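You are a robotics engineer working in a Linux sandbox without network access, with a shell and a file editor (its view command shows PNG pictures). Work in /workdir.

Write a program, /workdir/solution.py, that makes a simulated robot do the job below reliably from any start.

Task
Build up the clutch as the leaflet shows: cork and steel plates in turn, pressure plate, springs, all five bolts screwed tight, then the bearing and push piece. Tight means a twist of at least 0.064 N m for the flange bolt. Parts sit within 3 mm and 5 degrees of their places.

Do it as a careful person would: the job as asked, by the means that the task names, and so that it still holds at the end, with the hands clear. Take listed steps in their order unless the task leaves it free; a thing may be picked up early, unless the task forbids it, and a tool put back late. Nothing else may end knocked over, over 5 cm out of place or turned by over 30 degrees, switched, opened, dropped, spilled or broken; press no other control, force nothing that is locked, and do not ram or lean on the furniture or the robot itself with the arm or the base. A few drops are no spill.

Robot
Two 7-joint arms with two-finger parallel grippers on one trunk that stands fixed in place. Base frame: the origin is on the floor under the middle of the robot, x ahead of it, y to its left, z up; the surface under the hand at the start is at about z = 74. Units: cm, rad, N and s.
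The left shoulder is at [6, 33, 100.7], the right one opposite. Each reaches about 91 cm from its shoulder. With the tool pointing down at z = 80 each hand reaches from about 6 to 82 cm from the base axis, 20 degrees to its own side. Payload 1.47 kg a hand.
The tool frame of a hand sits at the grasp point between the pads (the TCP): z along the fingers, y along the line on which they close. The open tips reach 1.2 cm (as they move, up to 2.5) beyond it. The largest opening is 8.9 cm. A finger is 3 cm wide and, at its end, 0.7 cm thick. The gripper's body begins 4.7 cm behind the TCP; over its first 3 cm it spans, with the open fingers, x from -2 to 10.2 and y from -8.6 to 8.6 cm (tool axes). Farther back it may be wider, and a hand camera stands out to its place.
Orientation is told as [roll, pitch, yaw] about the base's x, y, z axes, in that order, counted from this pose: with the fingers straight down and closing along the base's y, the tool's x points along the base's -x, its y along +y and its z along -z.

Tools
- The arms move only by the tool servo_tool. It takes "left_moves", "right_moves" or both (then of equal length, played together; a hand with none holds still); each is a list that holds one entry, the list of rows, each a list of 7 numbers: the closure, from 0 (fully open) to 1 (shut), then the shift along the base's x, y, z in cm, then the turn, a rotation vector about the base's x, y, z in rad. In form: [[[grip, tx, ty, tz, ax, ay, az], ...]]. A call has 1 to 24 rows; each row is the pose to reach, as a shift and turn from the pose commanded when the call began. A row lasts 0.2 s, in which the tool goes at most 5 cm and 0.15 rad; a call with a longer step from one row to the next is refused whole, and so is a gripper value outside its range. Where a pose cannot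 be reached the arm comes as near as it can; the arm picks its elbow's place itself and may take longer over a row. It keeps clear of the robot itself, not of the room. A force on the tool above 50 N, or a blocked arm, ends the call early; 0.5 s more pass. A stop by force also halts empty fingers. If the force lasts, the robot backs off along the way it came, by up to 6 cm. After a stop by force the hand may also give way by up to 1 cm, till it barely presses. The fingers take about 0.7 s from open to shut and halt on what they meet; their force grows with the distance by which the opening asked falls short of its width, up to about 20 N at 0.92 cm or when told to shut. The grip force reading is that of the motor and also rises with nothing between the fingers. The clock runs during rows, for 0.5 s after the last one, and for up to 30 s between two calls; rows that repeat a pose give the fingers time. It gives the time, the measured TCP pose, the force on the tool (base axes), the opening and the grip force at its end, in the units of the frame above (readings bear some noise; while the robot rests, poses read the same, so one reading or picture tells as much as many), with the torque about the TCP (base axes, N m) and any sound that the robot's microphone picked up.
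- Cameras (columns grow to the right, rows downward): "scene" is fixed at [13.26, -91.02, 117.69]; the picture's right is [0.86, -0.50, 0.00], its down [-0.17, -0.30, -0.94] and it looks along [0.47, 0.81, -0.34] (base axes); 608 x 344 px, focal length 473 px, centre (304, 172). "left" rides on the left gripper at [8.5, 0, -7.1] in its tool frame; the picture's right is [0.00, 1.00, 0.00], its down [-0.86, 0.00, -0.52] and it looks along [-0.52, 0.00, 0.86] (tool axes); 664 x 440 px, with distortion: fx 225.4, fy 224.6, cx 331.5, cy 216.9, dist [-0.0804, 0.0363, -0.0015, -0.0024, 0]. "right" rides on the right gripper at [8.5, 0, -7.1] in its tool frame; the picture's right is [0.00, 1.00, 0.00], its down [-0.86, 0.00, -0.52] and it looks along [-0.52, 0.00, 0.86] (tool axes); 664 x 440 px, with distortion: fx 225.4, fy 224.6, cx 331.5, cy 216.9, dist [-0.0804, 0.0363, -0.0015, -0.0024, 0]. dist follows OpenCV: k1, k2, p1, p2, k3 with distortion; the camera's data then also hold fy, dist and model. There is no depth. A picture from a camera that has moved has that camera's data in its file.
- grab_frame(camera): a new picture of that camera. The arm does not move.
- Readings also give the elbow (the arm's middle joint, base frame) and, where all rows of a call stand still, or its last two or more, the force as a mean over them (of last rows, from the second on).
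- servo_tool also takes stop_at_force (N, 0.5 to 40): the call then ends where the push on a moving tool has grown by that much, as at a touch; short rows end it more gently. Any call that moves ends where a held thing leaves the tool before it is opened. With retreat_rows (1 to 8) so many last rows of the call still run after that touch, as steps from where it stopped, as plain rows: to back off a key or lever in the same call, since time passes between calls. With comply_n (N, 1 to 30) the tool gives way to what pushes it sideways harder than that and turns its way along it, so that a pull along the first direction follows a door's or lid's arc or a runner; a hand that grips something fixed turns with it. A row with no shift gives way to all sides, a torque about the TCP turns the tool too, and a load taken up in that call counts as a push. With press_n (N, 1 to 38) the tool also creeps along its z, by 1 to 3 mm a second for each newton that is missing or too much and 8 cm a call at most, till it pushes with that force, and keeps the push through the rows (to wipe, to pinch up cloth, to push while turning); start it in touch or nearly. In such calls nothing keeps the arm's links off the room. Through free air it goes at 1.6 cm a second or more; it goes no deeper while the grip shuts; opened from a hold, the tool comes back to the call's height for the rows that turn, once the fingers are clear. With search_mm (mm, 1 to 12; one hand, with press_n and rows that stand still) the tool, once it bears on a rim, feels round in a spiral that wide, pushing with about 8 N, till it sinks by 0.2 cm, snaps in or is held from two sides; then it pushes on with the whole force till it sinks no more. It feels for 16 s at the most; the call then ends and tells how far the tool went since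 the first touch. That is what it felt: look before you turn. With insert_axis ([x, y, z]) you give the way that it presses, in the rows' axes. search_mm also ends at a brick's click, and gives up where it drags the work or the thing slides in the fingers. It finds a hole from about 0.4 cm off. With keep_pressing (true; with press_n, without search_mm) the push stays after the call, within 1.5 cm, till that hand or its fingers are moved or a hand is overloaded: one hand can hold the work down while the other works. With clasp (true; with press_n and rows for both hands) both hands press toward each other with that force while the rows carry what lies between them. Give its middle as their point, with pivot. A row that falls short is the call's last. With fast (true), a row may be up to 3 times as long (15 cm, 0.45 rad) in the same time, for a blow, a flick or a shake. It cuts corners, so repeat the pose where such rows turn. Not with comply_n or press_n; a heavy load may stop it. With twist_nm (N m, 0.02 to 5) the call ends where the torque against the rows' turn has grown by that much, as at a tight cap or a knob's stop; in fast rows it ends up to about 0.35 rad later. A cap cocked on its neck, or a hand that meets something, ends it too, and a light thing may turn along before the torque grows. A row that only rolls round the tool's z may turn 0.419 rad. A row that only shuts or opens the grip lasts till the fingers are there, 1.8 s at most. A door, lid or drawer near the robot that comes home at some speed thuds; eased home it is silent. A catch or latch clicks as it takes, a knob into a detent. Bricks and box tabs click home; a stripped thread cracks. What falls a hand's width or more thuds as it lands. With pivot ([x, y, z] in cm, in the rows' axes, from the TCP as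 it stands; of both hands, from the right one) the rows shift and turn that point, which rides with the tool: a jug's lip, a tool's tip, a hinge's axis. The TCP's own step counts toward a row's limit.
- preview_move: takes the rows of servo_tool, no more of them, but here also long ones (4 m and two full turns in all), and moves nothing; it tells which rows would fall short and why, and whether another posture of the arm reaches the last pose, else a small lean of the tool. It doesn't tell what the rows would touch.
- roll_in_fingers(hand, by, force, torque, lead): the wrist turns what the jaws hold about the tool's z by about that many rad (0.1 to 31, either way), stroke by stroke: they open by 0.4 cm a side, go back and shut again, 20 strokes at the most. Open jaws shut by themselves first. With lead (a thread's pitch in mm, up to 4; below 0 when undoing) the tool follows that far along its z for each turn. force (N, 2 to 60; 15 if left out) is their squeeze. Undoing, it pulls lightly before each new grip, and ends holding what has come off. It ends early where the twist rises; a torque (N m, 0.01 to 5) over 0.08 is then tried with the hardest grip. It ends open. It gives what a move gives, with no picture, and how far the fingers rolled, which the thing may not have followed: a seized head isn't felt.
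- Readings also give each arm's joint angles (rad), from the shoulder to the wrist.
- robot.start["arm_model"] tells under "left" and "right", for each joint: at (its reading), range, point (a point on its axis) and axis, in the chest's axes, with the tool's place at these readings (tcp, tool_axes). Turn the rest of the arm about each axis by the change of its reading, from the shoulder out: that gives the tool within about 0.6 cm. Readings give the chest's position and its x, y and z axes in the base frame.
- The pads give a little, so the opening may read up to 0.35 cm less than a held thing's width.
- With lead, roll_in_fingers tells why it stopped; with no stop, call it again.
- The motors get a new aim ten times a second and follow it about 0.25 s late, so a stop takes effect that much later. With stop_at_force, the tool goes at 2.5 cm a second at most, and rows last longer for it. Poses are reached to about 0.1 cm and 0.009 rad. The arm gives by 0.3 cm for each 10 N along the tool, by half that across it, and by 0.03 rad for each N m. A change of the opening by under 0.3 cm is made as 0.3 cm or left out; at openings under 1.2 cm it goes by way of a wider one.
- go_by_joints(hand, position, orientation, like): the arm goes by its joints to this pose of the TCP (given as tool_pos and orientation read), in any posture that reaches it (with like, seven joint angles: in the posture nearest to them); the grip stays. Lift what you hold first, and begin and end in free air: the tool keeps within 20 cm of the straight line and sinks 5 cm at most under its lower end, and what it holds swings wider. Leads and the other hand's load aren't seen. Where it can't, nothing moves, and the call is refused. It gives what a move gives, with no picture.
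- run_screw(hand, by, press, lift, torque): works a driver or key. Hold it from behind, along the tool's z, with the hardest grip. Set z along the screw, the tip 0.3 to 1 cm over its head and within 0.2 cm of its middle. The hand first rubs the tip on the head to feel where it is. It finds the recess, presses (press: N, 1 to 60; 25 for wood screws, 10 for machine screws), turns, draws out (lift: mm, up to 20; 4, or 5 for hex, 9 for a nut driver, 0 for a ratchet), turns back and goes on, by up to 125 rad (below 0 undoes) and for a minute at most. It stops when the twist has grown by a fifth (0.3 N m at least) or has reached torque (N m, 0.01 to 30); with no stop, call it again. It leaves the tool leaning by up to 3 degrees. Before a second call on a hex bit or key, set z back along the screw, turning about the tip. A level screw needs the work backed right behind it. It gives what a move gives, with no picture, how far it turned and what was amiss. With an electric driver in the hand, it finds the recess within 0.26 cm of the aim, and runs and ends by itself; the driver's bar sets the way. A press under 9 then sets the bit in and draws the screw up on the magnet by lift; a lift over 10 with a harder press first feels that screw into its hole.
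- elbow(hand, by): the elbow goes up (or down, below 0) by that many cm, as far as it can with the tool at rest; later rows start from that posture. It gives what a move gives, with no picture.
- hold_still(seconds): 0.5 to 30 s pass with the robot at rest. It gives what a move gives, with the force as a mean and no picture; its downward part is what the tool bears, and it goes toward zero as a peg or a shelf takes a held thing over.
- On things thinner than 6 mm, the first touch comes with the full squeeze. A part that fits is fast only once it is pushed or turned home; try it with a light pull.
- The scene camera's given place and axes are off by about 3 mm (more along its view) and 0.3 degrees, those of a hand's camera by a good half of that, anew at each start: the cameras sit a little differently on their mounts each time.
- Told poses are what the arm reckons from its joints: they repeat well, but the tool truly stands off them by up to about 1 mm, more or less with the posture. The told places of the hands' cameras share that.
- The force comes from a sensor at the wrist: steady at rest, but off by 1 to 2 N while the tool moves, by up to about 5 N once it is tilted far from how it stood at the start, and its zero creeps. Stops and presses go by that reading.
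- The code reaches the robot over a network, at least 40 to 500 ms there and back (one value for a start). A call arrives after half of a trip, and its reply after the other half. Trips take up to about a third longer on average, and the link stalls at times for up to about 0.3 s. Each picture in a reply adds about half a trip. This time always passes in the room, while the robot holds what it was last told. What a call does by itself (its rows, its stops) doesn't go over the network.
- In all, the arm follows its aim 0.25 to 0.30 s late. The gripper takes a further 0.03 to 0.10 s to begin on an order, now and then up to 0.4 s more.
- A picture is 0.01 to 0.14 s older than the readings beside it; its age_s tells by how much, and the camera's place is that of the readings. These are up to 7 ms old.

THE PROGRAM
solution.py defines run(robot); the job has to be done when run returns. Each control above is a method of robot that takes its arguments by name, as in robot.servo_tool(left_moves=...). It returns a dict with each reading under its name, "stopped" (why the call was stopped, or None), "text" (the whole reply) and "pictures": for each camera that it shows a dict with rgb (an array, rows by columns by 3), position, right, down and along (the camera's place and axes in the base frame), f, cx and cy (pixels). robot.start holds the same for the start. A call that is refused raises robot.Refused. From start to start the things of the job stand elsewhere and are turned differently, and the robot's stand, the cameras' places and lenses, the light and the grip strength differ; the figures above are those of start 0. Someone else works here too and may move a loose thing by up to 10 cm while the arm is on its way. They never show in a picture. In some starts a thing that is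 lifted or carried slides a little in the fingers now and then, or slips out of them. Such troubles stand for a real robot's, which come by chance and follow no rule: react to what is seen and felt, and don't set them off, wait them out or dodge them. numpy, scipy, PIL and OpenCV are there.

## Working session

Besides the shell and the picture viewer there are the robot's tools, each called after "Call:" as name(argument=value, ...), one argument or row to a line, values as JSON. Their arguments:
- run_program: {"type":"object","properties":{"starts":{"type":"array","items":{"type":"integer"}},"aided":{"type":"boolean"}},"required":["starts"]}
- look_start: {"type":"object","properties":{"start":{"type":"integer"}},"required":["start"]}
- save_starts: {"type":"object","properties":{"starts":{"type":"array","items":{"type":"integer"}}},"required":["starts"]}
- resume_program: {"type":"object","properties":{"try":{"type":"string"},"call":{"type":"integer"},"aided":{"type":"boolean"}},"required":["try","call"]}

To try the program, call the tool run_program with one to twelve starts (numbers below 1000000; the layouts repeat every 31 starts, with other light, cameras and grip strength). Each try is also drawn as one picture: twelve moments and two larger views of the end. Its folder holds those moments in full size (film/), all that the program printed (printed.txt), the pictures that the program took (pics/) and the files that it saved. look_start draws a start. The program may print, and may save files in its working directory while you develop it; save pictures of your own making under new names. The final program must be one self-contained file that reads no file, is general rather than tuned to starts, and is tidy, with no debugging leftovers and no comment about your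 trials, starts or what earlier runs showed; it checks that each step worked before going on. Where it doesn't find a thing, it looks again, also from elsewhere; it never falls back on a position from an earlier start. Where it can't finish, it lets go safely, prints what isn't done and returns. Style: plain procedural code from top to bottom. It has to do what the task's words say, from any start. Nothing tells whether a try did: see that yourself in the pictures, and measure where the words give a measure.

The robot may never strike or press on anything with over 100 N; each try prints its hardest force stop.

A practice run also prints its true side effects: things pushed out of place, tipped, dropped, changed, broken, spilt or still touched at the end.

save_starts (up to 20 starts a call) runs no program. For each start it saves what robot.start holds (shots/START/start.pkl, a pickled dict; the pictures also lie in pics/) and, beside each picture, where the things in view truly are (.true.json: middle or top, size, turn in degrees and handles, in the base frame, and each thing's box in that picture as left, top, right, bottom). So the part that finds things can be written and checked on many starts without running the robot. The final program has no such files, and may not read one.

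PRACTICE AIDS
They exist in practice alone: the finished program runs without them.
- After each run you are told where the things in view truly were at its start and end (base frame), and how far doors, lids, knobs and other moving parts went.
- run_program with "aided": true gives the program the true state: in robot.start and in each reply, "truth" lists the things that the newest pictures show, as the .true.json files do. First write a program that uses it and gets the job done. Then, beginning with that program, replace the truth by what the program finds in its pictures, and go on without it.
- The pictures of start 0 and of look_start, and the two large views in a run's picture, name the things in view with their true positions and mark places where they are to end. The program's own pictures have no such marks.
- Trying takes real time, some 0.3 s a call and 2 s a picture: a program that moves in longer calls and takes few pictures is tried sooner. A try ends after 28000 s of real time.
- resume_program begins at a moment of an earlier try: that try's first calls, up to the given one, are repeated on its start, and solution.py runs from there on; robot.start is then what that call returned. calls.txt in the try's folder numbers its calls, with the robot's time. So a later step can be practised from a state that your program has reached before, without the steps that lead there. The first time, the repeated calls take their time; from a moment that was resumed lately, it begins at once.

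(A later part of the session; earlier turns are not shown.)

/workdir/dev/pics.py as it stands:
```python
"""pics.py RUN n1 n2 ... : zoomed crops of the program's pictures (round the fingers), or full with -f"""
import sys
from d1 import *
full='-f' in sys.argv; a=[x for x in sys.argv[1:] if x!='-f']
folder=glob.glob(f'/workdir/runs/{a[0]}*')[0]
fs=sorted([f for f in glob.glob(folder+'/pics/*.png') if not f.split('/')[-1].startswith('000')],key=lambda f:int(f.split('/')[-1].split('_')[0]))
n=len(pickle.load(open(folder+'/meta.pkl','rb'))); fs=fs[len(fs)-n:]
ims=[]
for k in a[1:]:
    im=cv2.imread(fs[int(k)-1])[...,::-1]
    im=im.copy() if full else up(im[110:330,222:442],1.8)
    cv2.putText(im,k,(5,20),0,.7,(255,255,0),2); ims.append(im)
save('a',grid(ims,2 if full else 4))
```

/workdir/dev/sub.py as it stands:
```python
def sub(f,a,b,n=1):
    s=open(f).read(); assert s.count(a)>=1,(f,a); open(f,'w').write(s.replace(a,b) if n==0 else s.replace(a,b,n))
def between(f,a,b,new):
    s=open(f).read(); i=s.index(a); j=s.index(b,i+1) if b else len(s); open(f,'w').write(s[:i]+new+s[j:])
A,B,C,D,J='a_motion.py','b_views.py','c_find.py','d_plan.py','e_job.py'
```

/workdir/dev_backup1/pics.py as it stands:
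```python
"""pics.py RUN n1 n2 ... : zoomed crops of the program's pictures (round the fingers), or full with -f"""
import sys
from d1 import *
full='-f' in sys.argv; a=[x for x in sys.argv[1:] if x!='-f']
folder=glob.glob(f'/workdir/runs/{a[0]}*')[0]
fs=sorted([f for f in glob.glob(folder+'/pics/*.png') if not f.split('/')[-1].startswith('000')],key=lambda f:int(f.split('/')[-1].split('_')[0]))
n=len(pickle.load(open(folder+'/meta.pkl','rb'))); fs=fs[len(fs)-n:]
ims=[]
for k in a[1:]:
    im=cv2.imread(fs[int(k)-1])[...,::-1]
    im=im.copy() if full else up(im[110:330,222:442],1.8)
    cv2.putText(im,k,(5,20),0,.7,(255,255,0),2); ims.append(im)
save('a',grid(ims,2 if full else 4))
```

Call:
run_program(
  starts=[0,1,2,3,4,6,7,8,9,10,11,12],
  aided=true,
)

```text
start 0: the program ran to its end; ended at 2836 s after 2044 calls; force stops 0; side effects: none; picture: runs/018_start0/film.png
truly, at the start (base frame, cm): cork friction plate middle [50.9, 22.6, 75.5], turned -91.0 degrees; steel clutch plate middle [50.8, -20.7, 75.5], turned -78.0 degrees; cork friction plate middle [51.1, 38.6, 75.5], turned -65.0 degrees; steel clutch plate middle [51.1, -36.7, 75.5], turned -56.0 degrees; cork friction plate middle [66.9, 22.4, 75.5], turned -39.0 degrees; steel clutch plate middle [74.4, -37.2, 75.5], turned -37.0 degrees; cork friction plate middle [67.1, 38.4, 75.5], turned -13.0 degrees; pressure plate middle [71.5, -19.0, 75.6], turned -73.0 degrees; clutch spring middle [69.4, 17.7, 77.3], turned 104.0 degrees; clutch spring middle [52.5, -22.0, 76.1], turned -119.0 degrees; clutch spring middle [56.6, 19.3, 75.6], turned -111.0 degrees; clutch spring middle [45.1, 16.0, 74.7], turned -158.0 degrees; clutch spring middle [50.1, -21.8, 75.2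], turned 91.0 degrees; release bearing middle [44.4, 30.4, 74.5], turned 103.0 degrees; push piece middle [65.7, -7.5, 75.2], turned -9.0 degrees; flange bolt middle [49.9, 9.5, 74.9], turned 118.0 degrees
truly, at the end (base frame, cm): cork friction plate middle [56.6, 0.0, 81.2], turned -136.0 degrees; cork friction plate middle [56.5, 0.0, 78.6], turned -180.0 degrees; steel clutch plate middle [56.5, -0.3, 81.0], turned 6.0 degrees; cork friction plate middle [56.6, 0.1, 80.7], turned -135.0 degrees; pressure plate middle [56.6, -0.1, 82.3], turned -18.0 degrees; clutch spring middle [57.4, 2.7, 82.6], turned -97.0 degrees; clutch spring middle [59.4, -0.1, 82.4], turned -50.0 degrees; clutch spring middle [36.0, 5.0, 74.7], turned -91.0 degrees; clutch spring middle [56.1, 4.6, 83.4], turned -81.0 degrees; clutch spring middle [42.2, 0.8, 75.6], turned 22.0 degrees; release bearing middle [44.4, 30.4, 74.5], turned 103.0 degrees; push piece middle [65.7, -7.5, 75.2], turned -9.0 degrees; flange bolt middle [45.2, -5.0, 74.9], turned 167.0 degrees; flange bolt middle [69.0, 0.0, 75.5], turned -90.0 degrees; flange bolt middle [69.0, -4.0, 75.5], turned -90.0 degrees; flange bolt middle [57.2, -9.6, 74.9], turned 93.0 degrees
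Not done: spring, spring, spring, spring, bolt, bolt, bolt, bolt, bolt, bearing, push piece

start 1: the program crashed; ended at 31 s after 15 calls; force stops 0; side effects: none; picture: runs/018_start1/film.png
truly, at the start (base frame, cm): cork friction plate middle [46.8, 3.1, 75.5], turned -77.0 degrees; steel clutch plate middle [50.6, -35.5, 75.5], turned -82.0 degrees; cork friction plate middle [43.1, 18.6, 75.5], turned -51.0 degrees; steel clutch plate middle [49.8, -51.5, 75.5], turned -60.0 degrees; cork friction plate middle [71.5, 4.0, 75.5], turned -38.0 degrees; steel clutch plate middle [77.2, -52.4, 75.5], turned -34.0 degrees; cork friction plate middle [71.5, 20.0, 75.5], turned -12.0 degrees; pressure plate middle [69.0, -32.8, 75.6], turned -6.0 degrees; clutch spring middle [54.1, -37.2, 77.1], turned -112.0 degrees; clutch spring middle [72.8, -4.2, 75.6], turned 123.0 degrees; clutch spring middle [70.2, -48.8, 74.7], turned 76.0 degrees; clutch spring middle [58.1, -32.4, 75.6], turned -28.0 degrees; clutch spring middle [46.1, -41.6, 75.6], turned 143.0 degrees; release bearing middle [73.5, 17.5, 75.7], turned 56.0 degrees; push piece middle [77.0, -19.0, 75.4], turned -90.0 degrees; flange bolt middle [69.0, -7.0, 75.5], turned -90.0 degrees
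truly, at the end (base frame, cm): cork friction plate middle [46.8, 3.1, 75.5], turned -77.0 degrees; steel clutch plate middle [50.6, -35.5, 75.5], turned -82.0 degrees; cork friction plate middle [43.1, 18.6, 75.5], turned -51.0 degrees; steel clutch plate middle [49.8, -51.5, 75.5], turned -60.0 degrees; cork friction plate middle [71.5, 4.0, 75.5], turned -38.0 degrees; steel clutch plate middle [77.2, -52.4, 75.5], turned -34.0 degrees; cork friction plate middle [71.5, 20.0, 75.5], turned -12.0 degrees; pressure plate middle [69.0, -32.8, 75.6], turned -6.0 degrees; clutch spring middle [54.1, -37.2, 77.1], turned -112.0 degrees; clutch spring middle [72.8, -4.2, 75.6], turned 123.0 degrees; clutch spring middle [70.2, -48.8, 74.7], turned 76.0 degrees; clutch spring middle [58.1, -32.4, 75.6], turned -28.0 degrees; clutch spring middle [46.1, -41.6, 75.6], turned 143.0 degrees; release bearing middle [73.5, 17.5, 75.7], turned 56.0 degrees; push piece middle [77.0, -19.0, 75.4], turned -90.0 degrees; flange bolt middle [69.0, -7.0, 75.5], turned -90.0 degrees
Traceback (most recent call last):
  File "solution.py", line 1531, in run
    if not get_bearings():
           ~~~~~~~~~~~~^^
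  File "solution.py", line 1162, in get_bearings
    map_bench(views)
    ~~~~~~~~~^^^^^^^
  File "solution.py", line 1131, in map_bench
    flat = find_flat(views)
  File "solution.py", line 571, in find_flat
    part = fit_flat(views_of(views, centre, 3), thing(kind, centre), fixtures())
  File "solution.py", line 534, in fit_flat
    weight = np.concatenate([edge[4] for edge in edges])
ValueError: need at least one array to concatenate

start 2: the program ran to its end; ended at 2341 s after 859 calls; force stops 0; side effects: none; picture: runs/018_start2/film.png
truly, at the start (base frame, cm): cork friction plate middle [49.7, 2.8, 75.5], turned -79.0 degrees; steel clutch plate middle [52.4, -40.8, 75.5], turned -73.0 degrees; cork friction plate middle [46.6, 18.5, 75.5], turned -53.0 degrees; steel clutch plate middle [53.9, -56.7, 75.5], turned -51.0 degrees; cork friction plate middle [71.5, -1.0, 75.5], turned -38.0 degrees; steel clutch plate middle [71.3, -55.0, 75.5], turned -23.0 degrees; cork friction plate middle [71.5, 15.0, 75.5], turned -12.0 degrees; pressure plate middle [70.2, -38.8, 75.6], turned -74.0 degrees; clutch spring middle [54.3, 2.3, 76.5], turned 109.0 degrees; clutch spring middle [70.6, -46.9, 75.0], turned 30.0 degrees; clutch spring middle [66.1, -27.4, 75.6], turned 9.0 degrees; clutch spring middle [76.9, 6.5, 75.6], turned 75.0 degrees; clutch spring middle [71.4, -2.9, 75.2], turned 87.0 degrees; release bearing middle [70.5, 6.6, 75.0], turned 24.0 degrees; push piece middle [77.0, -24.0, 75.4], turned -90.0 degrees; flange bolt middle [69.0, -12.0, 75.5], turned -90.0 degrees
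truly, at the end (base frame, cm): cork friction plate middle [56.5, -20.1, 79.5], turned 0.0 degrees; cork friction plate middle [56.5, -20.1, 79.1], turned -90.0 degrees; pressure plate middle [56.5, -20.0, 80.7], turned -91.0 degrees; clutch spring middle [54.2, -21.7, 80.9], turned 42.0 degrees; clutch spring middle [54.2, -18.3, 80.9], turned -172.0 degrees; clutch spring middle [59.3, -20.1, 80.9], turned 51.0 degrees; clutch spring middle [57.4, -17.3, 80.9], turned 38.0 degrees; clutch spring middle [57.3, -22.7, 80.9], turned -69.0 degrees; release bearing middle [56.4, -20.0, 82.3], turned 16.0 degrees; push piece middle [56.4, -20.0, 82.8], turned -95.0 degrees; flange bolt middle [59.3, -20.0, 82.7], turned 55.0 degrees; flange bolt middle [54.2, -21.7, 82.7], turned 112.0 degrees; flange bolt middle [54.2, -18.3, 82.7], turned -127.0 degrees; flange bolt middle [57.4, -22.7, 82.7], turned 112.0 degrees; flange bolt middle [57.4, -17.3, 82.7], turned 131.0 degrees; ribbed board middle [53.2, -48.8, 74.7], turned -84.0 degrees
The clutch is built up.

start 3: the program ran to its end; ended at 4098 s after 3460 calls; force stops 0; side effects: none; picture: runs/018_start3/film.png
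truly, at the start (base frame, cm): cork friction plate middle [48.7, 9.9, 75.5], turned -97.0 degrees; steel clutch plate middle [55.5, -29.4, 75.5], turned -83.0 degrees; cork friction plate middle [50.7, 25.8, 75.5], turned -71.0 degrees; steel clutch plate middle [54.4, -45.3, 75.5], turned -61.0 degrees; cork friction plate middle [71.6, 9.0, 75.5], turned -39.0 degrees; steel clutch plate middle [72.0, -45.1, 75.5], turned -31.0 degrees; cork friction plate middle [71.5, 25.0, 75.5], turned -12.0 degrees; pressure plate middle [71.5, -29.0, 75.6], turned -73.0 degrees; clutch spring middle [40.8, 8.1, 75.6], turned 160.0 degrees; clutch spring middle [63.7, 8.8, 74.9], turned -96.0 degrees; clutch spring middle [46.6, -19.3, 75.6], turned 135.0 degrees; clutch spring middle [72.5, 9.4, 75.7], turned 112.0 degrees; clutch spring middle [81.8, 14.3, 75.6], turned 62.0 degrees; release bearing middle [62.0, 21.1, 74.5], turned 173.0 degrees; push piece middle [77.0, -14.0, 75.4], turned -90.0 degrees; flange bolt middle [69.0, -2.0, 75.5], turned -90.0 degrees
truly, at the end (base frame, cm): cork friction plate middle [56.5, -10.0, 78.6], turned -135.0 degrees; cork friction plate middle [56.5, -10.0, 80.9], turned -46.0 degrees; steel clutch plate middle [57.0, -9.7, 80.7], turned -26.0 degrees; cork friction plate middle [56.5, -10.0, 78.1], turned -90.0 degrees; cork friction plate middle [56.5, -10.0, 80.5], turned 0.0 degrees; pressure plate middle [56.5, -10.0, 82.3], turned -18.0 degrees; clutch spring middle [54.2, -11.7, 82.5], turned -119.0 degrees; clutch spring middle [59.4, -10.0, 82.4], turned -134.0 degrees; clutch spring middle [57.4, -12.7, 82.5], turned 62.0 degrees; clutch spring middle [57.4, -7.3, 82.4], turned -125.0 degrees; release bearing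 middle [62.0, 21.1, 74.5], turned 173.0 degrees; push piece middle [77.0, -14.0, 75.4], turned -90.0 degrees; flange bolt middle [42.6, -1.3, 74.9], turned 123.0 degrees; flange bolt middle [69.1, -6.0, 75.5], turned -90.0 degrees; flange bolt middle [69.0, -10.0, 75.5], turned -90.0 degrees; flange bolt middle [69.0, -14.0, 75.5], turned -90.0 degrees
Not done: bolt, bolt, bolt, bolt, bolt, bearing, push piece

start 4: the program ran to its end; ended at 3285 s after 2086 calls; force stops 0; side effects: none; picture: runs/018_start4/film.png
truly, at the start (base frame, cm): cork friction plate middle [47.7, 21.1, 75.5], turned -86.0 degrees; steel clutch plate middle [50.9, -19.8, 75.5], turned -99.0 degrees; cork friction plate middle [46.5, 37.0, 75.5], turned -60.0 degrees; steel clutch plate middle [45.5, -34.8, 75.5], turned -77.0 degrees; cork friction plate middle [71.5, 19.0, 75.5], turned -38.0 degrees; steel clutch plate middle [76.3, -34.7, 75.5], turned -20.0 degrees; cork friction plate middle [71.5, 35.0, 75.5], turned -12.0 degrees; pressure plate middle [67.5, -20.1, 75.6], turned -90.0 degrees; clutch spring middle [80.1, 28.5, 75.6], turned -20.0 degrees; clutch spring middle [65.9, -4.2, 75.6], turned 180.0 degrees; clutch spring middle [58.9, -7.8, 76.4], turned -175.0 degrees; clutch spring middle [78.0, -8.2, 77.0], turned 123.0 degrees; clutch spring middle [50.9, -36.8, 77.2], turned 116.0 degrees; release bearing middle [52.2, -8.2, 75.3], turned 168.0 degrees; push piece middle [77.0, -4.0, 75.4], turned -90.0 degrees; flange bolt middle [42.7, 3.7, 74.9], turned 63.0 degrees
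truly, at the end (base frame, cm): cork friction plate middle [56.5, 0.0, 78.6], turned 45.0 degrees; cork friction plate middle [56.6, 0.1, 80.7], turned -89.0 degrees; steel clutch plate middle [56.5, -0.6, 80.5], turned -172.0 degrees; cork friction plate middle [56.5, 0.0, 78.1], turned -90.0 degrees; cork friction plate middle [56.5, 0.0, 79.1], turned 45.0 degrees; pressure plate middle [56.5, 0.0, 81.9], turned -91.0 degrees; clutch spring middle [57.4, -2.7, 82.2], turned -47.0 degrees; clutch spring middle [59.4, 0.0, 82.1], turned 18.0 degrees; clutch spring middle [54.2, 1.7, 82.0], turned -5.0 degrees; clutch spring middle [54.2, -1.6, 82.2], turned 140.0 degrees; clutch spring middle [57.4, 2.8, 81.9], turned -46.0 degrees; release bearing middle [52.2, -8.2, 75.3], turned 168.0 degrees; push piece middle [77.0, -4.0, 75.4], turned -90.0 degrees; flange bolt middle [61.2, -1.2, 83.0], turned 161.0 degrees; flange bolt middle [59.5, -0.1, 83.8], turned -170.0 degrees; flange bolt middle [70.6, 2.3, 76.2], turned 100.0 degrees
Not done: bolt, bolt, bolt, bolt, bolt, bearing, push piece

start 6: the program ran to its end; ended at 1999 s after 918 calls; force stops 0; side effects: none; picture: runs/018_start6/film.png
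truly, at the start (base frame, cm): cork friction plate middle [52.6, 22.3, 75.5], turned -82.0 degrees; steel clutch plate middle [52.5, -20.6, 75.5], turned -82.0 degrees; cork friction plate middle [51.2, 38.5, 75.5], turned -59.0 degrees; steel clutch plate middle [51.7, -36.6, 75.5], turned -60.0 degrees; cork friction plate middle [71.5, 19.0, 75.5], turned -38.0 degrees; steel clutch plate middle [71.5, -35.0, 75.5], turned -35.0 degrees; cork friction plate middle [71.5, 35.0, 75.5], turned -12.0 degrees; pressure plate middle [71.5, -19.0, 75.6], turned -73.0 degrees; clutch spring middle [45.9, -10.0, 75.6], turned -93.0 degrees; clutch spring middle [65.9, 26.6, 75.6], turned 175.0 degrees; clutch spring middle [59.5, 7.7, 76.4], turned 58.0 degrees; clutch spring middle [57.1, -26.3, 75.6], turned 45.0 degrees; clutch spring middle [54.4, -20.4, 75.9], turned -151.0 degrees; release bearing middle [49.4, 29.3, 75.9], turned -136.0 degrees; push piece middle [77.0, -4.0, 75.4], turned -90.0 degrees; flange bolt middle [69.0, 8.0, 75.5], turned -90.0 degrees
truly, at the end (base frame, cm): cork friction plate middle [56.5, 0.0, 78.6], turned 45.0 degrees; cork friction plate middle [56.5, 0.0, 79.5], turned -135.0 degrees; cork friction plate middle [56.5, 0.0, 79.1], turned 45.0 degrees; pressure plate middle [56.5, 0.0, 80.7], turned -19.0 degrees; clutch spring middle [57.4, 2.7, 80.9], turned -63.0 degrees; clutch spring middle [54.2, 1.7, 80.9], turned 107.0 degrees; clutch spring middle [59.3, 0.0, 80.9], turned -7.0 degrees; clutch spring middle [54.2, -1.7, 80.9], turned 85.0 degrees; clutch spring middle [57.4, -2.7, 80.9], turned -92.0 degrees; release bearing middle [49.4, 29.3, 75.9], turned -136.0 degrees; push piece middle [77.0, -4.0, 75.4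], turned -90.0 degrees; flange bolt middle [54.2, 1.7, 82.7], turned -109.0 degrees; flange bolt middle [57.4, 2.7, 82.7], turned 55.0 degrees; flange bolt middle [54.2, -1.7, 82.7], turned -173.0 degrees; flange bolt middle [59.3, 0.0, 82.7], turned 71.0 degrees; flange bolt middle [58.0, -10.4, 74.8], turned -69.0 degrees
Not done: bolt, bearing, push piece

start 7: the program ran to its end; ended at 2034 s after 914 calls; force stops 0; side effects: none; picture: runs/018_start7/film.png
truly, at the start (base frame, cm): cork friction plate middle [48.9, 21.6, 75.5], turned -92.0 degrees; steel clutch plate middle [47.4, -20.4, 75.5], turned -79.0 degrees; cork friction plate middle [49.5, 37.6, 75.5], turned -66.0 degrees; steel clutch plate middle [47.3, -36.4, 75.5], turned -57.0 degrees; cork friction plate middle [71.5, 19.0, 75.5], turned -38.0 degrees; steel clutch plate middle [66.0, -36.1, 75.5], turned -31.0 degrees; cork friction plate middle [71.5, 35.0, 75.5], turned -12.0 degrees; pressure plate middle [71.5, -19.0, 75.6], turned -73.0 degrees; clutch spring middle [79.2, 24.8, 75.6], turned 110.0 degrees; clutch spring middle [65.3, 27.8, 74.7], turned -96.0 degrees; clutch spring middle [50.7, 12.9, 74.7], turned 177.0 degrees; clutch spring middle [42.6, -26.8, 75.6], turned 162.0 degrees; clutch spring middle [47.4, -21.9, 75.2], turned 89.0 degrees; release bearing middle [77.0, -6.2, 75.9], turned 114.0 degrees; push piece middle [59.2, -9.3, 75.2], turned -172.0 degrees; flange bolt middle [69.0, 8.0, 75.5], turned -90.0 degrees
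truly, at the end (base frame, cm): cork friction plate middle [56.5, 0.0, 78.6], turned -135.0 degrees; cork friction plate middle [56.5, 0.0, 79.5], turned -45.0 degrees; cork friction plate middle [56.6, 0.0, 78.1], turned -90.0 degrees; cork friction plate middle [56.5, -0.1, 79.1], turned 45.0 degrees; pressure plate middle [56.5, 0.0, 80.7], turned -91.0 degrees; clutch spring middle [59.3, 0.0, 80.9], turned 96.0 degrees; clutch spring middle [54.2, 1.7, 80.9], turned -96.0 degrees; clutch spring middle [57.4, -2.8, 80.9], turned -6.0 degrees; clutch spring middle [57.3, 2.7, 80.9], turned 177.0 degrees; clutch spring middle [54.2, -1.7, 80.9], turned 36.0 degrees; release bearing middle [77.0, -6.2, 75.9], turned 114.0 degrees; push piece middle [59.2, -9.3, 75.2], turned -172.0 degrees; flange bolt middle [59.3, 0.0, 82.7], turned 65.0 degrees; flange bolt middle [54.2, 1.7, 82.7], turned 170.0 degrees; flange bolt middle [57.4, 2.7, 82.7], turned -144.0 degrees; flange bolt middle [54.2, -1.7, 82.7], turned -163.0 degrees
Not done: bolt, bearing, push piece

start 8: the program ran to its end; ended at 2239 s after 914 calls; force stops 0; side effects: none; picture: runs/018_start8/film.png
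truly, at the start (base frame, cm): cork friction plate middle [44.5, 21.0, 75.5], turned -91.0 degrees; steel clutch plate middle [56.9, -20.8, 75.5], turned -91.0 degrees; cork friction plate middle [44.7, 37.0, 75.5], turned -65.0 degrees; steel clutch plate middle [53.5, -36.4, 75.5], turned -69.0 degrees; cork friction plate middle [71.5, 19.0, 75.5], turned -38.0 degrees; steel clutch plate middle [71.9, -36.0, 75.5], turned -35.0 degrees; cork friction plate middle [71.4, 34.9, 75.5], turned -13.0 degrees; pressure plate middle [71.5, -19.0, 75.6], turned -73.0 degrees; clutch spring middle [45.5, 17.5, 76.1], turned 110.0 degrees; clutch spring middle [76.6, 23.3, 75.6], turned -88.0 degrees; clutch spring middle [81.4, 26.6, 75.6], turned 104.0 degrees; clutch spring middle [72.9, 26.4, 76.1], turned -122.0 degrees; clutch spring middle [53.8, -28.2, 76.1], turned -76.0 degrees; release bearing middle [72.5, 31.8, 75.0], turned 89.0 degrees; push piece middle [77.0, -4.0, 75.4], turned -90.0 degrees; flange bolt middle [69.0, 8.0, 75.5], turned -90.0 degrees
truly, at the end (base frame, cm): cork friction plate middle [56.5, -0.1, 79.5], turned -45.0 degrees; cork friction plate middle [56.5, 0.0, 78.6], turned -45.0 degrees; cork friction plate middle [56.5, -0.1, 79.1], turned -135.0 degrees; cork friction plate middle [56.5, 0.0, 78.1], turned -135.0 degrees; pressure plate middle [56.5, 0.0, 80.7], turned -19.0 degrees; clutch spring middle [57.3, -2.7, 80.9], turned 104.0 degrees; clutch spring middle [54.1, -1.7, 80.9], turned -154.0 degrees; clutch spring middle [59.3, 0.0, 80.9], turned -119.0 degrees; clutch spring middle [54.2, 1.7, 80.9], turned -155.0 degrees; clutch spring middle [57.3, 2.7, 80.9], turned -38.0 degrees; release bearing middle [56.4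, 0.0, 82.3], turned 45.0 degrees; push piece middle [56.4, 0.0, 82.8], turned 10.0 degrees; flange bolt middle [59.3, 0.0, 82.7], turned -124.0 degrees; flange bolt middle [57.4, 2.7, 82.7], turned -129.0 degrees; flange bolt middle [54.2, -1.7, 82.7], turned -128.0 degrees; flange bolt middle [57.4, -2.7, 82.7], turned 131.0 degrees
The clutch is built up.

start 9: the program ran to its end; ended at 2323 s after 1233 calls; force stops 0; side effects: none; picture: runs/018_start9/film.png
truly, at the start (base frame, cm): cork friction plate middle [54.6, 4.6, 75.5], turned -82.0 degrees; steel clutch plate middle [60.9, -34.4, 75.5], turned -86.0 degrees; cork friction plate middle [52.3, 20.5, 75.5], turned -56.0 degrees; steel clutch plate middle [58.9, -50.3, 75.5], turned -64.0 degrees; cork friction plate middle [73.0, 8.5, 75.5], turned -35.0 degrees; steel clutch plate middle [76.8, -50.6, 75.5], turned -20.0 degrees; cork friction plate middle [72.3, 24.5, 75.5], turned -10.0 degrees; pressure plate middle [76.5, -34.0, 75.6], turned -73.0 degrees; clutch spring middle [47.8, 5.4, 75.6], turned 104.0 degrees; clutch spring middle [52.5, 1.3, 77.0], turned -92.0 degrees; clutch spring middle [78.4, 3.0, 74.7], turned 43.0 degrees; clutch spring middle [65.8, -42.0, 75.6], turned -68.0 degrees; clutch spring middle [50.9, -28.0, 75.6], turned 109.0 degrees; release bearing middle [59.2, -30.0, 76.1], turned -147.0 degrees; push piece middle [52.0, -13.8, 75.2], turned 142.0 degrees; flange bolt middle [90.1, 14.0, 74.9], turned 180.0 degrees
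truly, at the end (base frame, cm): cork friction plate middle [61.5, -15.0, 79.5], turned 180.0 degrees; cork friction plate middle [61.6, -15.0, 79.1], turned 135.0 degrees; cork friction plate middle [61.5, -15.0, 78.6], turned -45.0 degrees; cork friction plate middle [61.5, -15.0, 78.1], turned 0.0 degrees; pressure plate middle [61.4, -15.0, 80.7], turned -90.0 degrees; clutch spring middle [59.2, -16.6, 80.9], turned 46.0 degrees; clutch spring middle [62.3, -12.3, 80.9], turned -105.0 degrees; clutch spring middle [62.3, -17.7, 80.9], turned 152.0 degrees; clutch spring middle [59.2, -13.3, 80.9], turned -38.0 degrees; clutch spring middle [64.3, -15.0, 80.9], turned 115.0 degrees; release bearing middle [61.4, -14.9, 82.3], turned 60.0 degrees; push piece middle [61.4, -14.9, 82.8], turned 60.0 degrees; flange bolt middle [62.4, -17.7, 82.7], turned 95.0 degrees; flange bolt middle [59.2, -13.3, 82.7], turned 172.0 degrees; flange bolt middle [64.3, -15.0, 82.7], turned 57.0 degrees; flange bolt middle [59.2, -16.7, 82.7], turned 111.0 degrees
The clutch is built up.

start 10: the program ran to its end; ended at 639 s after 460 calls; force stops 0; side effects: none; picture: runs/018_start10/film.png
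truly, at the start (base frame, cm): cork friction plate middle [52.1, 20.6, 75.5], turned -68.0 degrees; steel clutch plate middle [51.3, -19.6, 75.5], turned -70.0 degrees; cork friction plate middle [46.1, 35.5, 75.5], turned -42.0 degrees; steel clutch plate middle [53.9, -35.4, 75.5], turned -48.0 degrees; cork friction plate middle [71.5, 19.0, 75.5], turned -38.0 degrees; steel clutch plate middle [79.8, -36.0, 75.5], turned -41.0 degrees; cork friction plate middle [71.5, 35.0, 75.5], turned -12.0 degrees; pressure plate middle [71.5, -19.0, 75.6], turned -73.0 degrees; clutch spring middle [44.2, 20.0, 75.6], turned 36.0 degrees; clutch spring middle [54.7, 28.4, 75.6], turned -34.0 degrees; clutch spring middle [77.4, 24.6, 75.6], turned 53.0 degrees; clutch spring middle [59.2, 9.7, 75.6], turned 120.0 degrees; clutch spring middle [82.9, -32.4, 77.2], turned -134.0 degrees; release bearing middle [71.8, 31.6, 75.5], turned -103.0 degrees; push piece middle [77.0, -4.0, 75.4], turned -90.0 degrees; flange bolt middle [69.0, 8.0, 75.5], turned -90.0 degrees
truly, at the end (base frame, cm): pressure plate middle [56.5, 0.0, 80.7], turned -89.0 degrees; clutch spring middle [78.5, 24.5, 75.6], turned 63.0 degrees; flange bolt middle [69.0, 8.0, 75.5], turned -90.0 degrees; flange bolt middle [69.0, 4.0, 75.5], turned -90.0 degrees; flange bolt middle [69.0, 0.0, 75.5], turned -90.0 degrees; ribbed board middle [49.1, 28.0, 74.7], turned -68.0 degrees; ribbed board middle [52.6, -27.5, 74.7], turned -81.0 degrees
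Not done: spring, bolt, bolt, bolt, bolt, bolt, bearing, push piece

start 11: the program crashed; ended at 26 s after 15 calls; force stops 0; side effects: none; picture: runs/018_start11/film.png
truly, at the start (base frame, cm): cork friction plate middle [51.1, 6.1, 75.5], turned -104.0 degrees; steel clutch plate middle [56.8, -35.7, 75.5], turned -82.0 degrees; cork friction plate middle [55.2, 21.6, 75.5], turned -78.0 degrees; steel clutch plate middle [55.9, -51.7, 75.5], turned -60.0 degrees; cork friction plate middle [71.5, 4.0, 75.5], turned -38.0 degrees; steel clutch plate middle [71.9, -52.5, 75.5], turned -38.0 degrees; cork friction plate middle [71.5, 20.0, 75.5], turned -12.0 degrees; pressure plate middle [71.5, -34.0, 75.6], turned -73.0 degrees; clutch spring middle [69.3, -6.0, 77.0], turned -123.0 degrees; clutch spring middle [81.7, 16.9, 75.6], turned -102.0 degrees; clutch spring middle [63.3, -46.7, 75.6], turned -12.0 degrees; clutch spring middle [77.6, -19.3, 77.0], turned -55.0 degrees; clutch spring middle [70.8, -47.8, 77.2], turned -11.0 degrees; release bearing middle [55.1, 10.6, 76.2], turned 167.0 degrees; push piece middle [56.3, -24.0, 75.2], turned -16.0 degrees; flange bolt middle [40.3, -16.1, 74.9], turned -112.0 degrees
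truly, at the end (base frame, cm): cork friction plate middle [51.1, 6.1, 75.5], turned -104.0 degrees; steel clutch plate middle [56.8, -35.7, 75.5], turned -82.0 degrees; cork friction plate middle [55.2, 21.6, 75.5], turned -78.0 degrees; steel clutch plate middle [55.9, -51.7, 75.5], turned -60.0 degrees; cork friction plate middle [71.5, 4.0, 75.5], turned -38.0 degrees; steel clutch plate middle [71.9, -52.5, 75.5], turned -38.0 degrees; cork friction plate middle [71.5, 20.0, 75.5], turned -12.0 degrees; pressure plate middle [71.5, -34.0, 75.6], turned -73.0 degrees; clutch spring middle [69.3, -6.0, 77.0], turned -123.0 degrees; clutch spring middle [81.7, 16.9, 75.6], turned -102.0 degrees; clutch spring middle [63.3, -46.7, 75.6], turned -12.0 degrees; clutch spring middle [77.6, -19.3, 77.0], turned -55.0 degrees; clutch spring middle [70.8, -47.8, 77.2], turned -11.0 degrees; release bearing middle [55.1, 10.6, 76.2], turned 167.0 degrees; push piece middle [56.3, -24.0, 75.2], turned -16.0 degrees; flange bolt middle [40.3, -16.1, 74.9], turned -112.0 degrees
Traceback (most recent call last):
  File "solution.py", line 1531, in run
    if not get_bearings():
           ~~~~~~~~~~~~^^
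  File "solution.py", line 1162, in get_bearings
    map_bench(views)
    ~~~~~~~~~^^^^^^^
  File "solution.py", line 1131, in map_bench
    flat = find_flat(views)
  File "solution.py", line 571, in find_flat
    part = fit_flat(views_of(views, centre, 3), thing(kind, centre), fixtures())
  File "solution.py", line 534, in fit_flat
    weight = np.concatenate([edge[4] for edge in edges])
ValueError: need at least one array to concatenate

start 12: the program crashed; ended at 28 s after 15 calls; force stops 0; side effects: none; picture: runs/018_start12/film.png
truly, at the start (base frame, cm): cork friction plate middle [55.5, 4.0, 75.5], turned -90.0 degrees; steel clutch plate middle [55.5, -34.0, 75.5], turned -79.0 degrees; cork friction plate middle [55.5, 20.0, 75.5], turned -64.0 degrees; steel clutch plate middle [55.5, -50.0, 75.5], turned -57.0 degrees; cork friction plate middle [71.5, 4.0, 75.5], turned -38.0 degrees; steel clutch plate middle [72.3, -53.0, 75.5], turned -36.0 degrees; cork friction plate middle [71.5, 20.0, 75.5], turned -12.0 degrees; pressure plate middle [71.5, -34.0, 75.6], turned -73.0 degrees; clutch spring middle [51.3, 13.5, 75.6], turned -24.0 degrees; clutch spring middle [47.2, -16.0, 75.6], turned -139.0 degrees; clutch spring middle [60.7, 14.4, 75.6], turned -103.0 degrees; clutch spring middle [50.2, -1.6, 75.6], turned -97.0 degrees; clutch spring middle [65.2, 8.3, 75.6], turned 155.0 degrees; release bearing middle [66.9, -7.5, 75.3], turned -149.0 degrees; push piece middle [77.0, -19.0, 75.4], turned -90.0 degrees; flange bolt middle [33.1, -7.0, 74.9], turned -145.0 degrees
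truly, at the end (base frame, cm): cork friction plate middle [55.5, 4.0, 75.5], turned -90.0 degrees; steel clutch plate middle [55.5, -34.0, 75.5], turned -79.0 degrees; cork friction plate middle [55.5, 20.0, 75.5], turned -64.0 degrees; steel clutch plate middle [55.5, -50.0, 75.5], turned -57.0 degrees; cork friction plate middle [71.5, 4.0, 75.5], turned -38.0 degrees; steel clutch plate middle [72.3, -53.0, 75.5], turned -36.0 degrees; cork friction plate middle [71.5, 20.0, 75.5], turned -12.0 degrees; pressure plate middle [71.5, -34.0, 75.6], turned -73.0 degrees; clutch spring middle [51.3, 13.5, 75.6], turned -24.0 degrees; clutch spring middle [47.2, -16.0, 75.6], turned -139.0 degrees; clutch spring middle [60.7, 14.4, 75.6], turned -103.0 degrees; clutch spring middle [50.2, -1.6, 75.6], turned -97.0 degrees; clutch spring middle [65.2, 8.3, 75.6], turned 155.0 degrees; release bearing middle [66.9, -7.5, 75.3], turned -149.0 degrees; push piece middle [77.0, -19.0, 75.4], turned -90.0 degrees; flange bolt middle [33.1, -7.0, 74.9], turned -145.0 degrees
Traceback (most recent call last):
  File "solution.py", line 1531, in run
    if not get_bearings():
           ~~~~~~~~~~~~^^
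  File "solution.py", line 1162, in get_bearings
    map_bench(views)
    ~~~~~~~~~^^^^^^^
  File "solution.py", line 1131, in map_bench
    flat = find_flat(views)
  File "solution.py", line 571, in find_flat
    part = fit_flat(views_of(views, centre, 3), thing(kind, centre), fixtures())
  File "solution.py", line 534, in fit_flat
    weight = np.concatenate([edge[4] for edge in edges])
ValueError: need at least one array to concatenate
```

```bash
cd /workdir
for s in 0 2 3 4 6 7 8 9 10; do echo "== $s: $(grep -E 'SETBACK|CRASH' runs/018_start$s/log.txt | cut -d' ' -f3- | sort | uniq -c | sort -rn | awk '{$1=$1};1' | paste -sd';' | cut -c1-500)"; done; grep -h -A12 CRASH runs/018_*/log.txt | grep -E "Error" | sort | uniq -c; for s in 0 3 4; do echo == $s; awk '/STEP 8/{exit} 1' runs/018_start$s/log.txt | grep -E "done|SETBACK|measured (cork|steel)|lowered" | sed -E 's/\[[0-9. ,-]+\] tilt/tilt/' | cut -c1-120; done
```

```text
== 0: 11 the spring does not go in;2 the spring slipped out;1 the spring has moved;1 the bolt is not where it was;1 Traceback (most recent call last):
== 2: 3 the arm found no way;1 the grip on the bolt failed
== 3: 12 the bolt does not go in;6 the spring does not go in;1 row 1 steps farther than a row can; nothing moved
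== 4: 8 the spring has moved;7 the grip on the cork failed;6 the bolt does not go in;3 the bolt did not get tight;2 Traceback (most recent call last):;1 the steel has moved;1 the spring slipped out;1 the spring does not go in;1 the bolt slipped out;1 the bolt has moved
== 6: 9 the grip on the cork failed;9 no bolt is to be seen;3 the bolt is not where it was;1 the steel has moved;1 the bolt does not go in
== 7: 8 no bolt is to be seen;4 the bolt is not where it was;1 the bolt slipped out;1 Traceback (most recent call last):
== 8: 4 the push piece is not where it was;1 the spring does not go in
== 9: 1 the spring does not go in;1 the cork slipped out;1 the bolt does not go in
== 10: 13 the arm found no way
== 0
69   measured cork tilt 0 yaw -13 fit 0.72 pic 12 TRUTH [0.15, -0.05, 0.06] yaw -13 tilt 1
78   measured cork tilt 0 yaw -179 fit 0.70 pic 13 TRUTH [-0.04, 0.06, 0.06] yaw -180 tilt 1
86   lowered 0.07 [0.02, 0.04, -0.09]
89  done cork tilt 0 yaw 0 fit 1.00 pic 14 TRUTH [0.01, -0.01, -0.9] yaw 180 tilt 0
100   measured steel tilt 3 yaw 11 fit 0.60 pic 16 TRUTH [0.21, 0.29, -0.01] yaw -74 tilt 0
104   measured steel tilt 1 yaw 30 fit 0.54 pic 17 TRUTH [0.09, 0.33, -0.18] yaw -55 tilt 3
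108   lowered 0.0 [-0.01, -0.01, -0.08]
111  done steel tilt 0 yaw 0 fit 1.00 pic 18 TRUTH [0.01, -0.01, -0.6] yaw -60 tilt 0
123   measured cork tilt 1 yaw -21 fit 0.72 pic 20 TRUTH [0.05, 0.05, 0.03] yaw -67 tilt 1
130   measured cork tilt 0 yaw -135 fit 0.74 pic 21 TRUTH [0.1, -0.04, 0.08] yaw 180 tilt 1
137   lowered 0.0 [0.05, -0.07, -0.1]
140  done cork tilt 0 yaw 0 fit 1.00 pic 22 TRUTH [0.01, -0.01, -0.4] yaw -180 tilt 0
155   measured steel tilt 4 yaw -7 fit 0.32 pic 24 TRUTH [-0.6, 0.11, 0.03] yaw -45 tilt 0
160   measured steel tilt 2 yaw -61 fit 0.39 pic 25 TRUTH [-0.3, 0.35, 0.04] yaw -98 tilt 0
164   lowered 0.12 [-0.0, -0.02, -0.03]
168  done steel tilt 0 yaw 0 fit 1.00 pic 26 TRUTH [0.01, -0.01, -0.6] yaw -60 tilt 0
219   measured cork tilt 0 yaw 5 fit 0.64 pic 31 TRUTH [0.09, -0.03, 0.08] yaw -39 tilt 0
225   measured cork tilt 0 yaw -89 fit 0.73 pic 32 TRUTH [-0.01, 0.02, 0.08] yaw -135 tilt 0
230   lowered 0.06 [-0.04, -0.01, -0.1]
233  done cork tilt 0 yaw 0 fit 1.00 pic 33 TRUTH [0.01, -0.01, -0.4] yaw -180 tilt 0
247   measured steel tilt 1 yaw 3 fit 0.35 pic 35 TRUTH [-0.19, -0.07, 0.11] yaw -50 tilt 2
253   measured steel tilt 1 yaw 60 fit 0.33 pic 36 TRUTH [-0.23, -0.36, 0.08] yaw 6 tilt 1
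261   lowered 0.05 [-0.03, 0.02, -0.11]
264  done steel tilt 0 yaw 0 fit 1.00 pic 37 TRUTH [0.01, -0.01, -0.6] yaw -60 tilt 0
280 SETBACK the spring has moved
354 SETBACK the bolt is not where it was
364   measured cork tilt 0 yaw -5 fit 0.68 pic 52 TRUTH [0.04, 0.04, 0.07] yaw -95 tilt 0
368   measured cork tilt 0 yaw -45 fit 0.67 pic 53 TRUTH [-0.0, 0.0, 0.01] yaw -135 tilt 1
375   lowered 0.68 [-0.07, -0.05, 0.53]
378  done cork tilt 0 yaw 0 fit 1.00 pic 54 TRUTH [0.01, -0.01, -0.4] yaw -180 tilt 0
409  done plate tilt 0 yaw 0 fit 1.00 pic 58 TRUTH [0.01, -0.11, 1.7] yaw -18 tilt 3
== 3
67   measured cork tilt 0 yaw 5 fit 0.64 pic 12 TRUTH [-0.01, -0.01, 0.14] yaw -39 tilt 0
71   measured cork tilt 0 yaw -44 fit 0.71 pic 13 TRUTH [0.03, -0.15, 0.02] yaw -90 tilt 0
77   lowered 0.0 [0.08, -0.01, -0.07]
80  done cork tilt 0 yaw 0 fit 1.00 pic 14 TRUTH [-0.04, -0.14, -0.9] yaw -90 tilt 0
94   measured steel tilt 0 yaw 0 fit 0.73 pic 16 TRUTH [0.03, -0.03, 0.16] yaw -31 tilt 0
99   measured steel tilt 0 yaw 89 fit 0.78 pic 17 TRUTH [-0.08, 0.01, 0.22] yaw 60 tilt 0
102   lowered 0.23 [0.07, 0.05, 0.07]
105  done steel tilt 0 yaw 0 fit 1.00 pic 18 TRUTH [-0.04, -0.14, -0.6] yaw 60 tilt 0
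117   measured cork tilt 0 yaw -7 fit 0.68 pic 20 TRUTH [0.06, -0.1, 0.11] yaw -98 tilt 0
121   measured cork tilt 0 yaw -44 fit 0.73 pic 21 TRUTH [0.03, -0.08, 0.03] yaw -135 tilt 0
127   lowered 0.0 [0.04, 0.04, -0.1]
130  done cork tilt 0 yaw 0 fit 1.00 pic 22 TRUTH [-0.04, -0.14, -0.4] yaw -135 tilt 0
142   measured steel tilt 3 yaw 7 fit 0.44 pic 24 TRUTH [-0.35, -0.38, 0.1] yaw -78 tilt 0
146   measured steel tilt 3 yaw 60 fit 0.43 pic 25 TRUTH [0.04, -0.5, 0.04] yaw -25 tilt 0
152   lowered 0.21 [0.02, -0.0, 0.06]
155  done steel tilt 0 yaw 0 fit 1.00 pic 26 TRUTH [-0.04, -0.14, -0.6] yaw 60 tilt 0
167   measured cork tilt 0 yaw -12 fit 0.68 pic 28 TRUTH [0.02, -0.11, 0.06] yaw -13 tilt 0
172   measured cork tilt 0 yaw 0 fit 0.67 pic 29 TRUTH [-0.03, -0.04, 0.02] yaw 0 tilt 0
178   lowered 0.08 [0.02, 0.08, -0.16]
180  done cork tilt 0 yaw 0 fit 1.00 pic 30 TRUTH [-0.04, -0.14, -0.4] yaw -135 tilt 0
194   measured steel tilt 2 yaw -1 fit 0.45 pic 32 TRUTH [0.21, -0.17, -0.04] yaw -57 tilt 0
199   measured steel tilt 3 yaw 28 fit 0.47 pic 33 TRUTH [0.39, -0.06, 0.01] yaw -26 tilt 1
205   lowered 0.24 [0.02, -0.08, 0.07]
208  done steel tilt 0 yaw 0 fit 1.00 pic 34 TRUTH [-0.04, -0.14, -0.6] yaw 60 tilt 0
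223   measured cork tilt 1 yaw 17 fit 0.52 pic 36 TRUTH [-0.09, 0.03, -0.03] yaw -75 tilt 0
228   measured cork tilt 1 yaw 43 fit 0.67 pic 37 TRUTH [0.03, -0.04, 0.13] yaw -47 tilt 2
234   lowered 0.27 [-0.01, -0.03, 0.12]
236  done cork tilt 0 yaw 0 fit 1.00 pic 38 TRUTH [-0.04, -0.14, -0.4] yaw -135 tilt 0
263  done plate tilt 0 yaw 0 fit 1.00 pic 42 TRUTH [-0.04, -0.14, 1.6] yaw -18 tilt 1
== 4
64   measured cork tilt 0 yaw 6 fit 0.66 pic 12 TRUTH [0.08, 0.17, 0.16] yaw -38 tilt 0
68   measured cork tilt 0 yaw -45 fit 0.74 pic 13 TRUTH [0.06, 0.08, 0.1] yaw -90 tilt 1
72   lowered 0.0 [0.04, 0.01, -0.15]
74  done cork tilt 0 yaw 0 fit 1.00 pic 14 TRUTH [0.01, 0.02, -0.9] yaw -90 tilt 0
88   measured steel tilt 0 yaw 9 fit 0.71 pic 16 TRUTH [0.04, 0.19, 0.07] yaw -21 tilt 1
93   measured steel tilt 0 yaw 88 fit 0.69 pic 17 TRUTH [-0.17, 0.16, 0.14] yaw 60 tilt 0
98   lowered 0.22 [-0.05, 0.03, 0.06]
101  done steel tilt 0 yaw 0 fit 1.00 pic 18 TRUTH [0.01, -0.08, -0.6] yaw 60 tilt 0
114   measured cork tilt 0 yaw 3 fit 0.78 pic 20 TRUTH [-0.0, -0.06, 0.17] yaw -86 tilt 0
120   measured cork tilt 0 yaw 134 fit 0.76 pic 21 TRUTH [0.14, -0.01, 0.09] yaw 45 tilt 0
128   lowered 0.0 [0.0, 0.04, -0.22]
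131  done cork tilt 0 yaw 0 fit 1.00 pic 22 TRUTH [0.01, 0.02, -0.4] yaw 45 tilt 0
143   measured steel tilt 0 yaw -6 fit 0.74 pic 24 TRUTH [-0.14, 0.11, 0.13] yaw -97 tilt 0
146   measured steel tilt 2 yaw 32 fit 0.34 pic 25 TRUTH [-0.16, -0.09, -0.54] yaw -60 tilt 4
153   lowered 0.26 [-0.01, -0.02, 0.11]
155  done steel tilt 0 yaw 0 fit 1.00 pic 26 TRUTH [0.01, 0.02, -0.2] yaw -60 tilt 0
168   measured cork tilt 0 yaw -12 fit 0.71 pic 28 TRUTH [0.0, 0.05, 0.13] yaw -12 tilt 0
172   measured cork tilt 0 yaw 45 fit 0.78 pic 29 TRUTH [0.04, 0.14, 0.1] yaw 45 tilt 0
178   lowered 0.0 [-0.02, 0.02, -0.09]
181  done cork tilt 0 yaw 0 fit 1.00 pic 30 TRUTH [0.01, 0.02, 0.1] yaw 45 tilt 0
217 SETBACK the steel has moved
249   measured steel tilt 4 yaw 14 fit 0.35 pic 41 TRUTH [0.57, -0.27, 0.0] yaw -69 tilt 1
255   measured steel tilt 4 yaw -87 fit 0.37 pic 42 TRUTH [-0.27, -0.6, -0.13] yaw -172 tilt 0
260   lowered 0.24 [0.05, -0.01, 0.08]
262  done steel tilt 0 yaw 0 fit 1.00 pic 43 TRUTH [0.01, 0.02, -0.2] yaw -60 tilt 0
297 SETBACK the grip on the cork failed
305 SETBACK the grip on the cork failed
312 SETBACK the grip on the cork failed
326 SETBACK the grip on the cork failed
332 SETBACK the grip on the cork failed
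340 SETBACK the grip on the cork failed
349 SETBACK the grip on the cork failed
362   measured cork tilt 0 yaw -13 fit 0.73 pic 58 TRUTH [-0.08, 0.11, 0.12] yaw -59 tilt 0
367   measured cork tilt 0 yaw -44 fit 0.76 pic 59 TRUTH [-0.09, 0.16, 0.15] yaw -90 tilt 0
375  done cork tilt 0 yaw 0 fit 1.00 pic 60 TRUTH [0.01, 0.02, 0.1] yaw 45 tilt 0
413  done plate tilt 0 yaw 0 fit 1.00 pic 64 TRUTH [0.01, 0.02, 1.4] yaw -90 tilt 2
```

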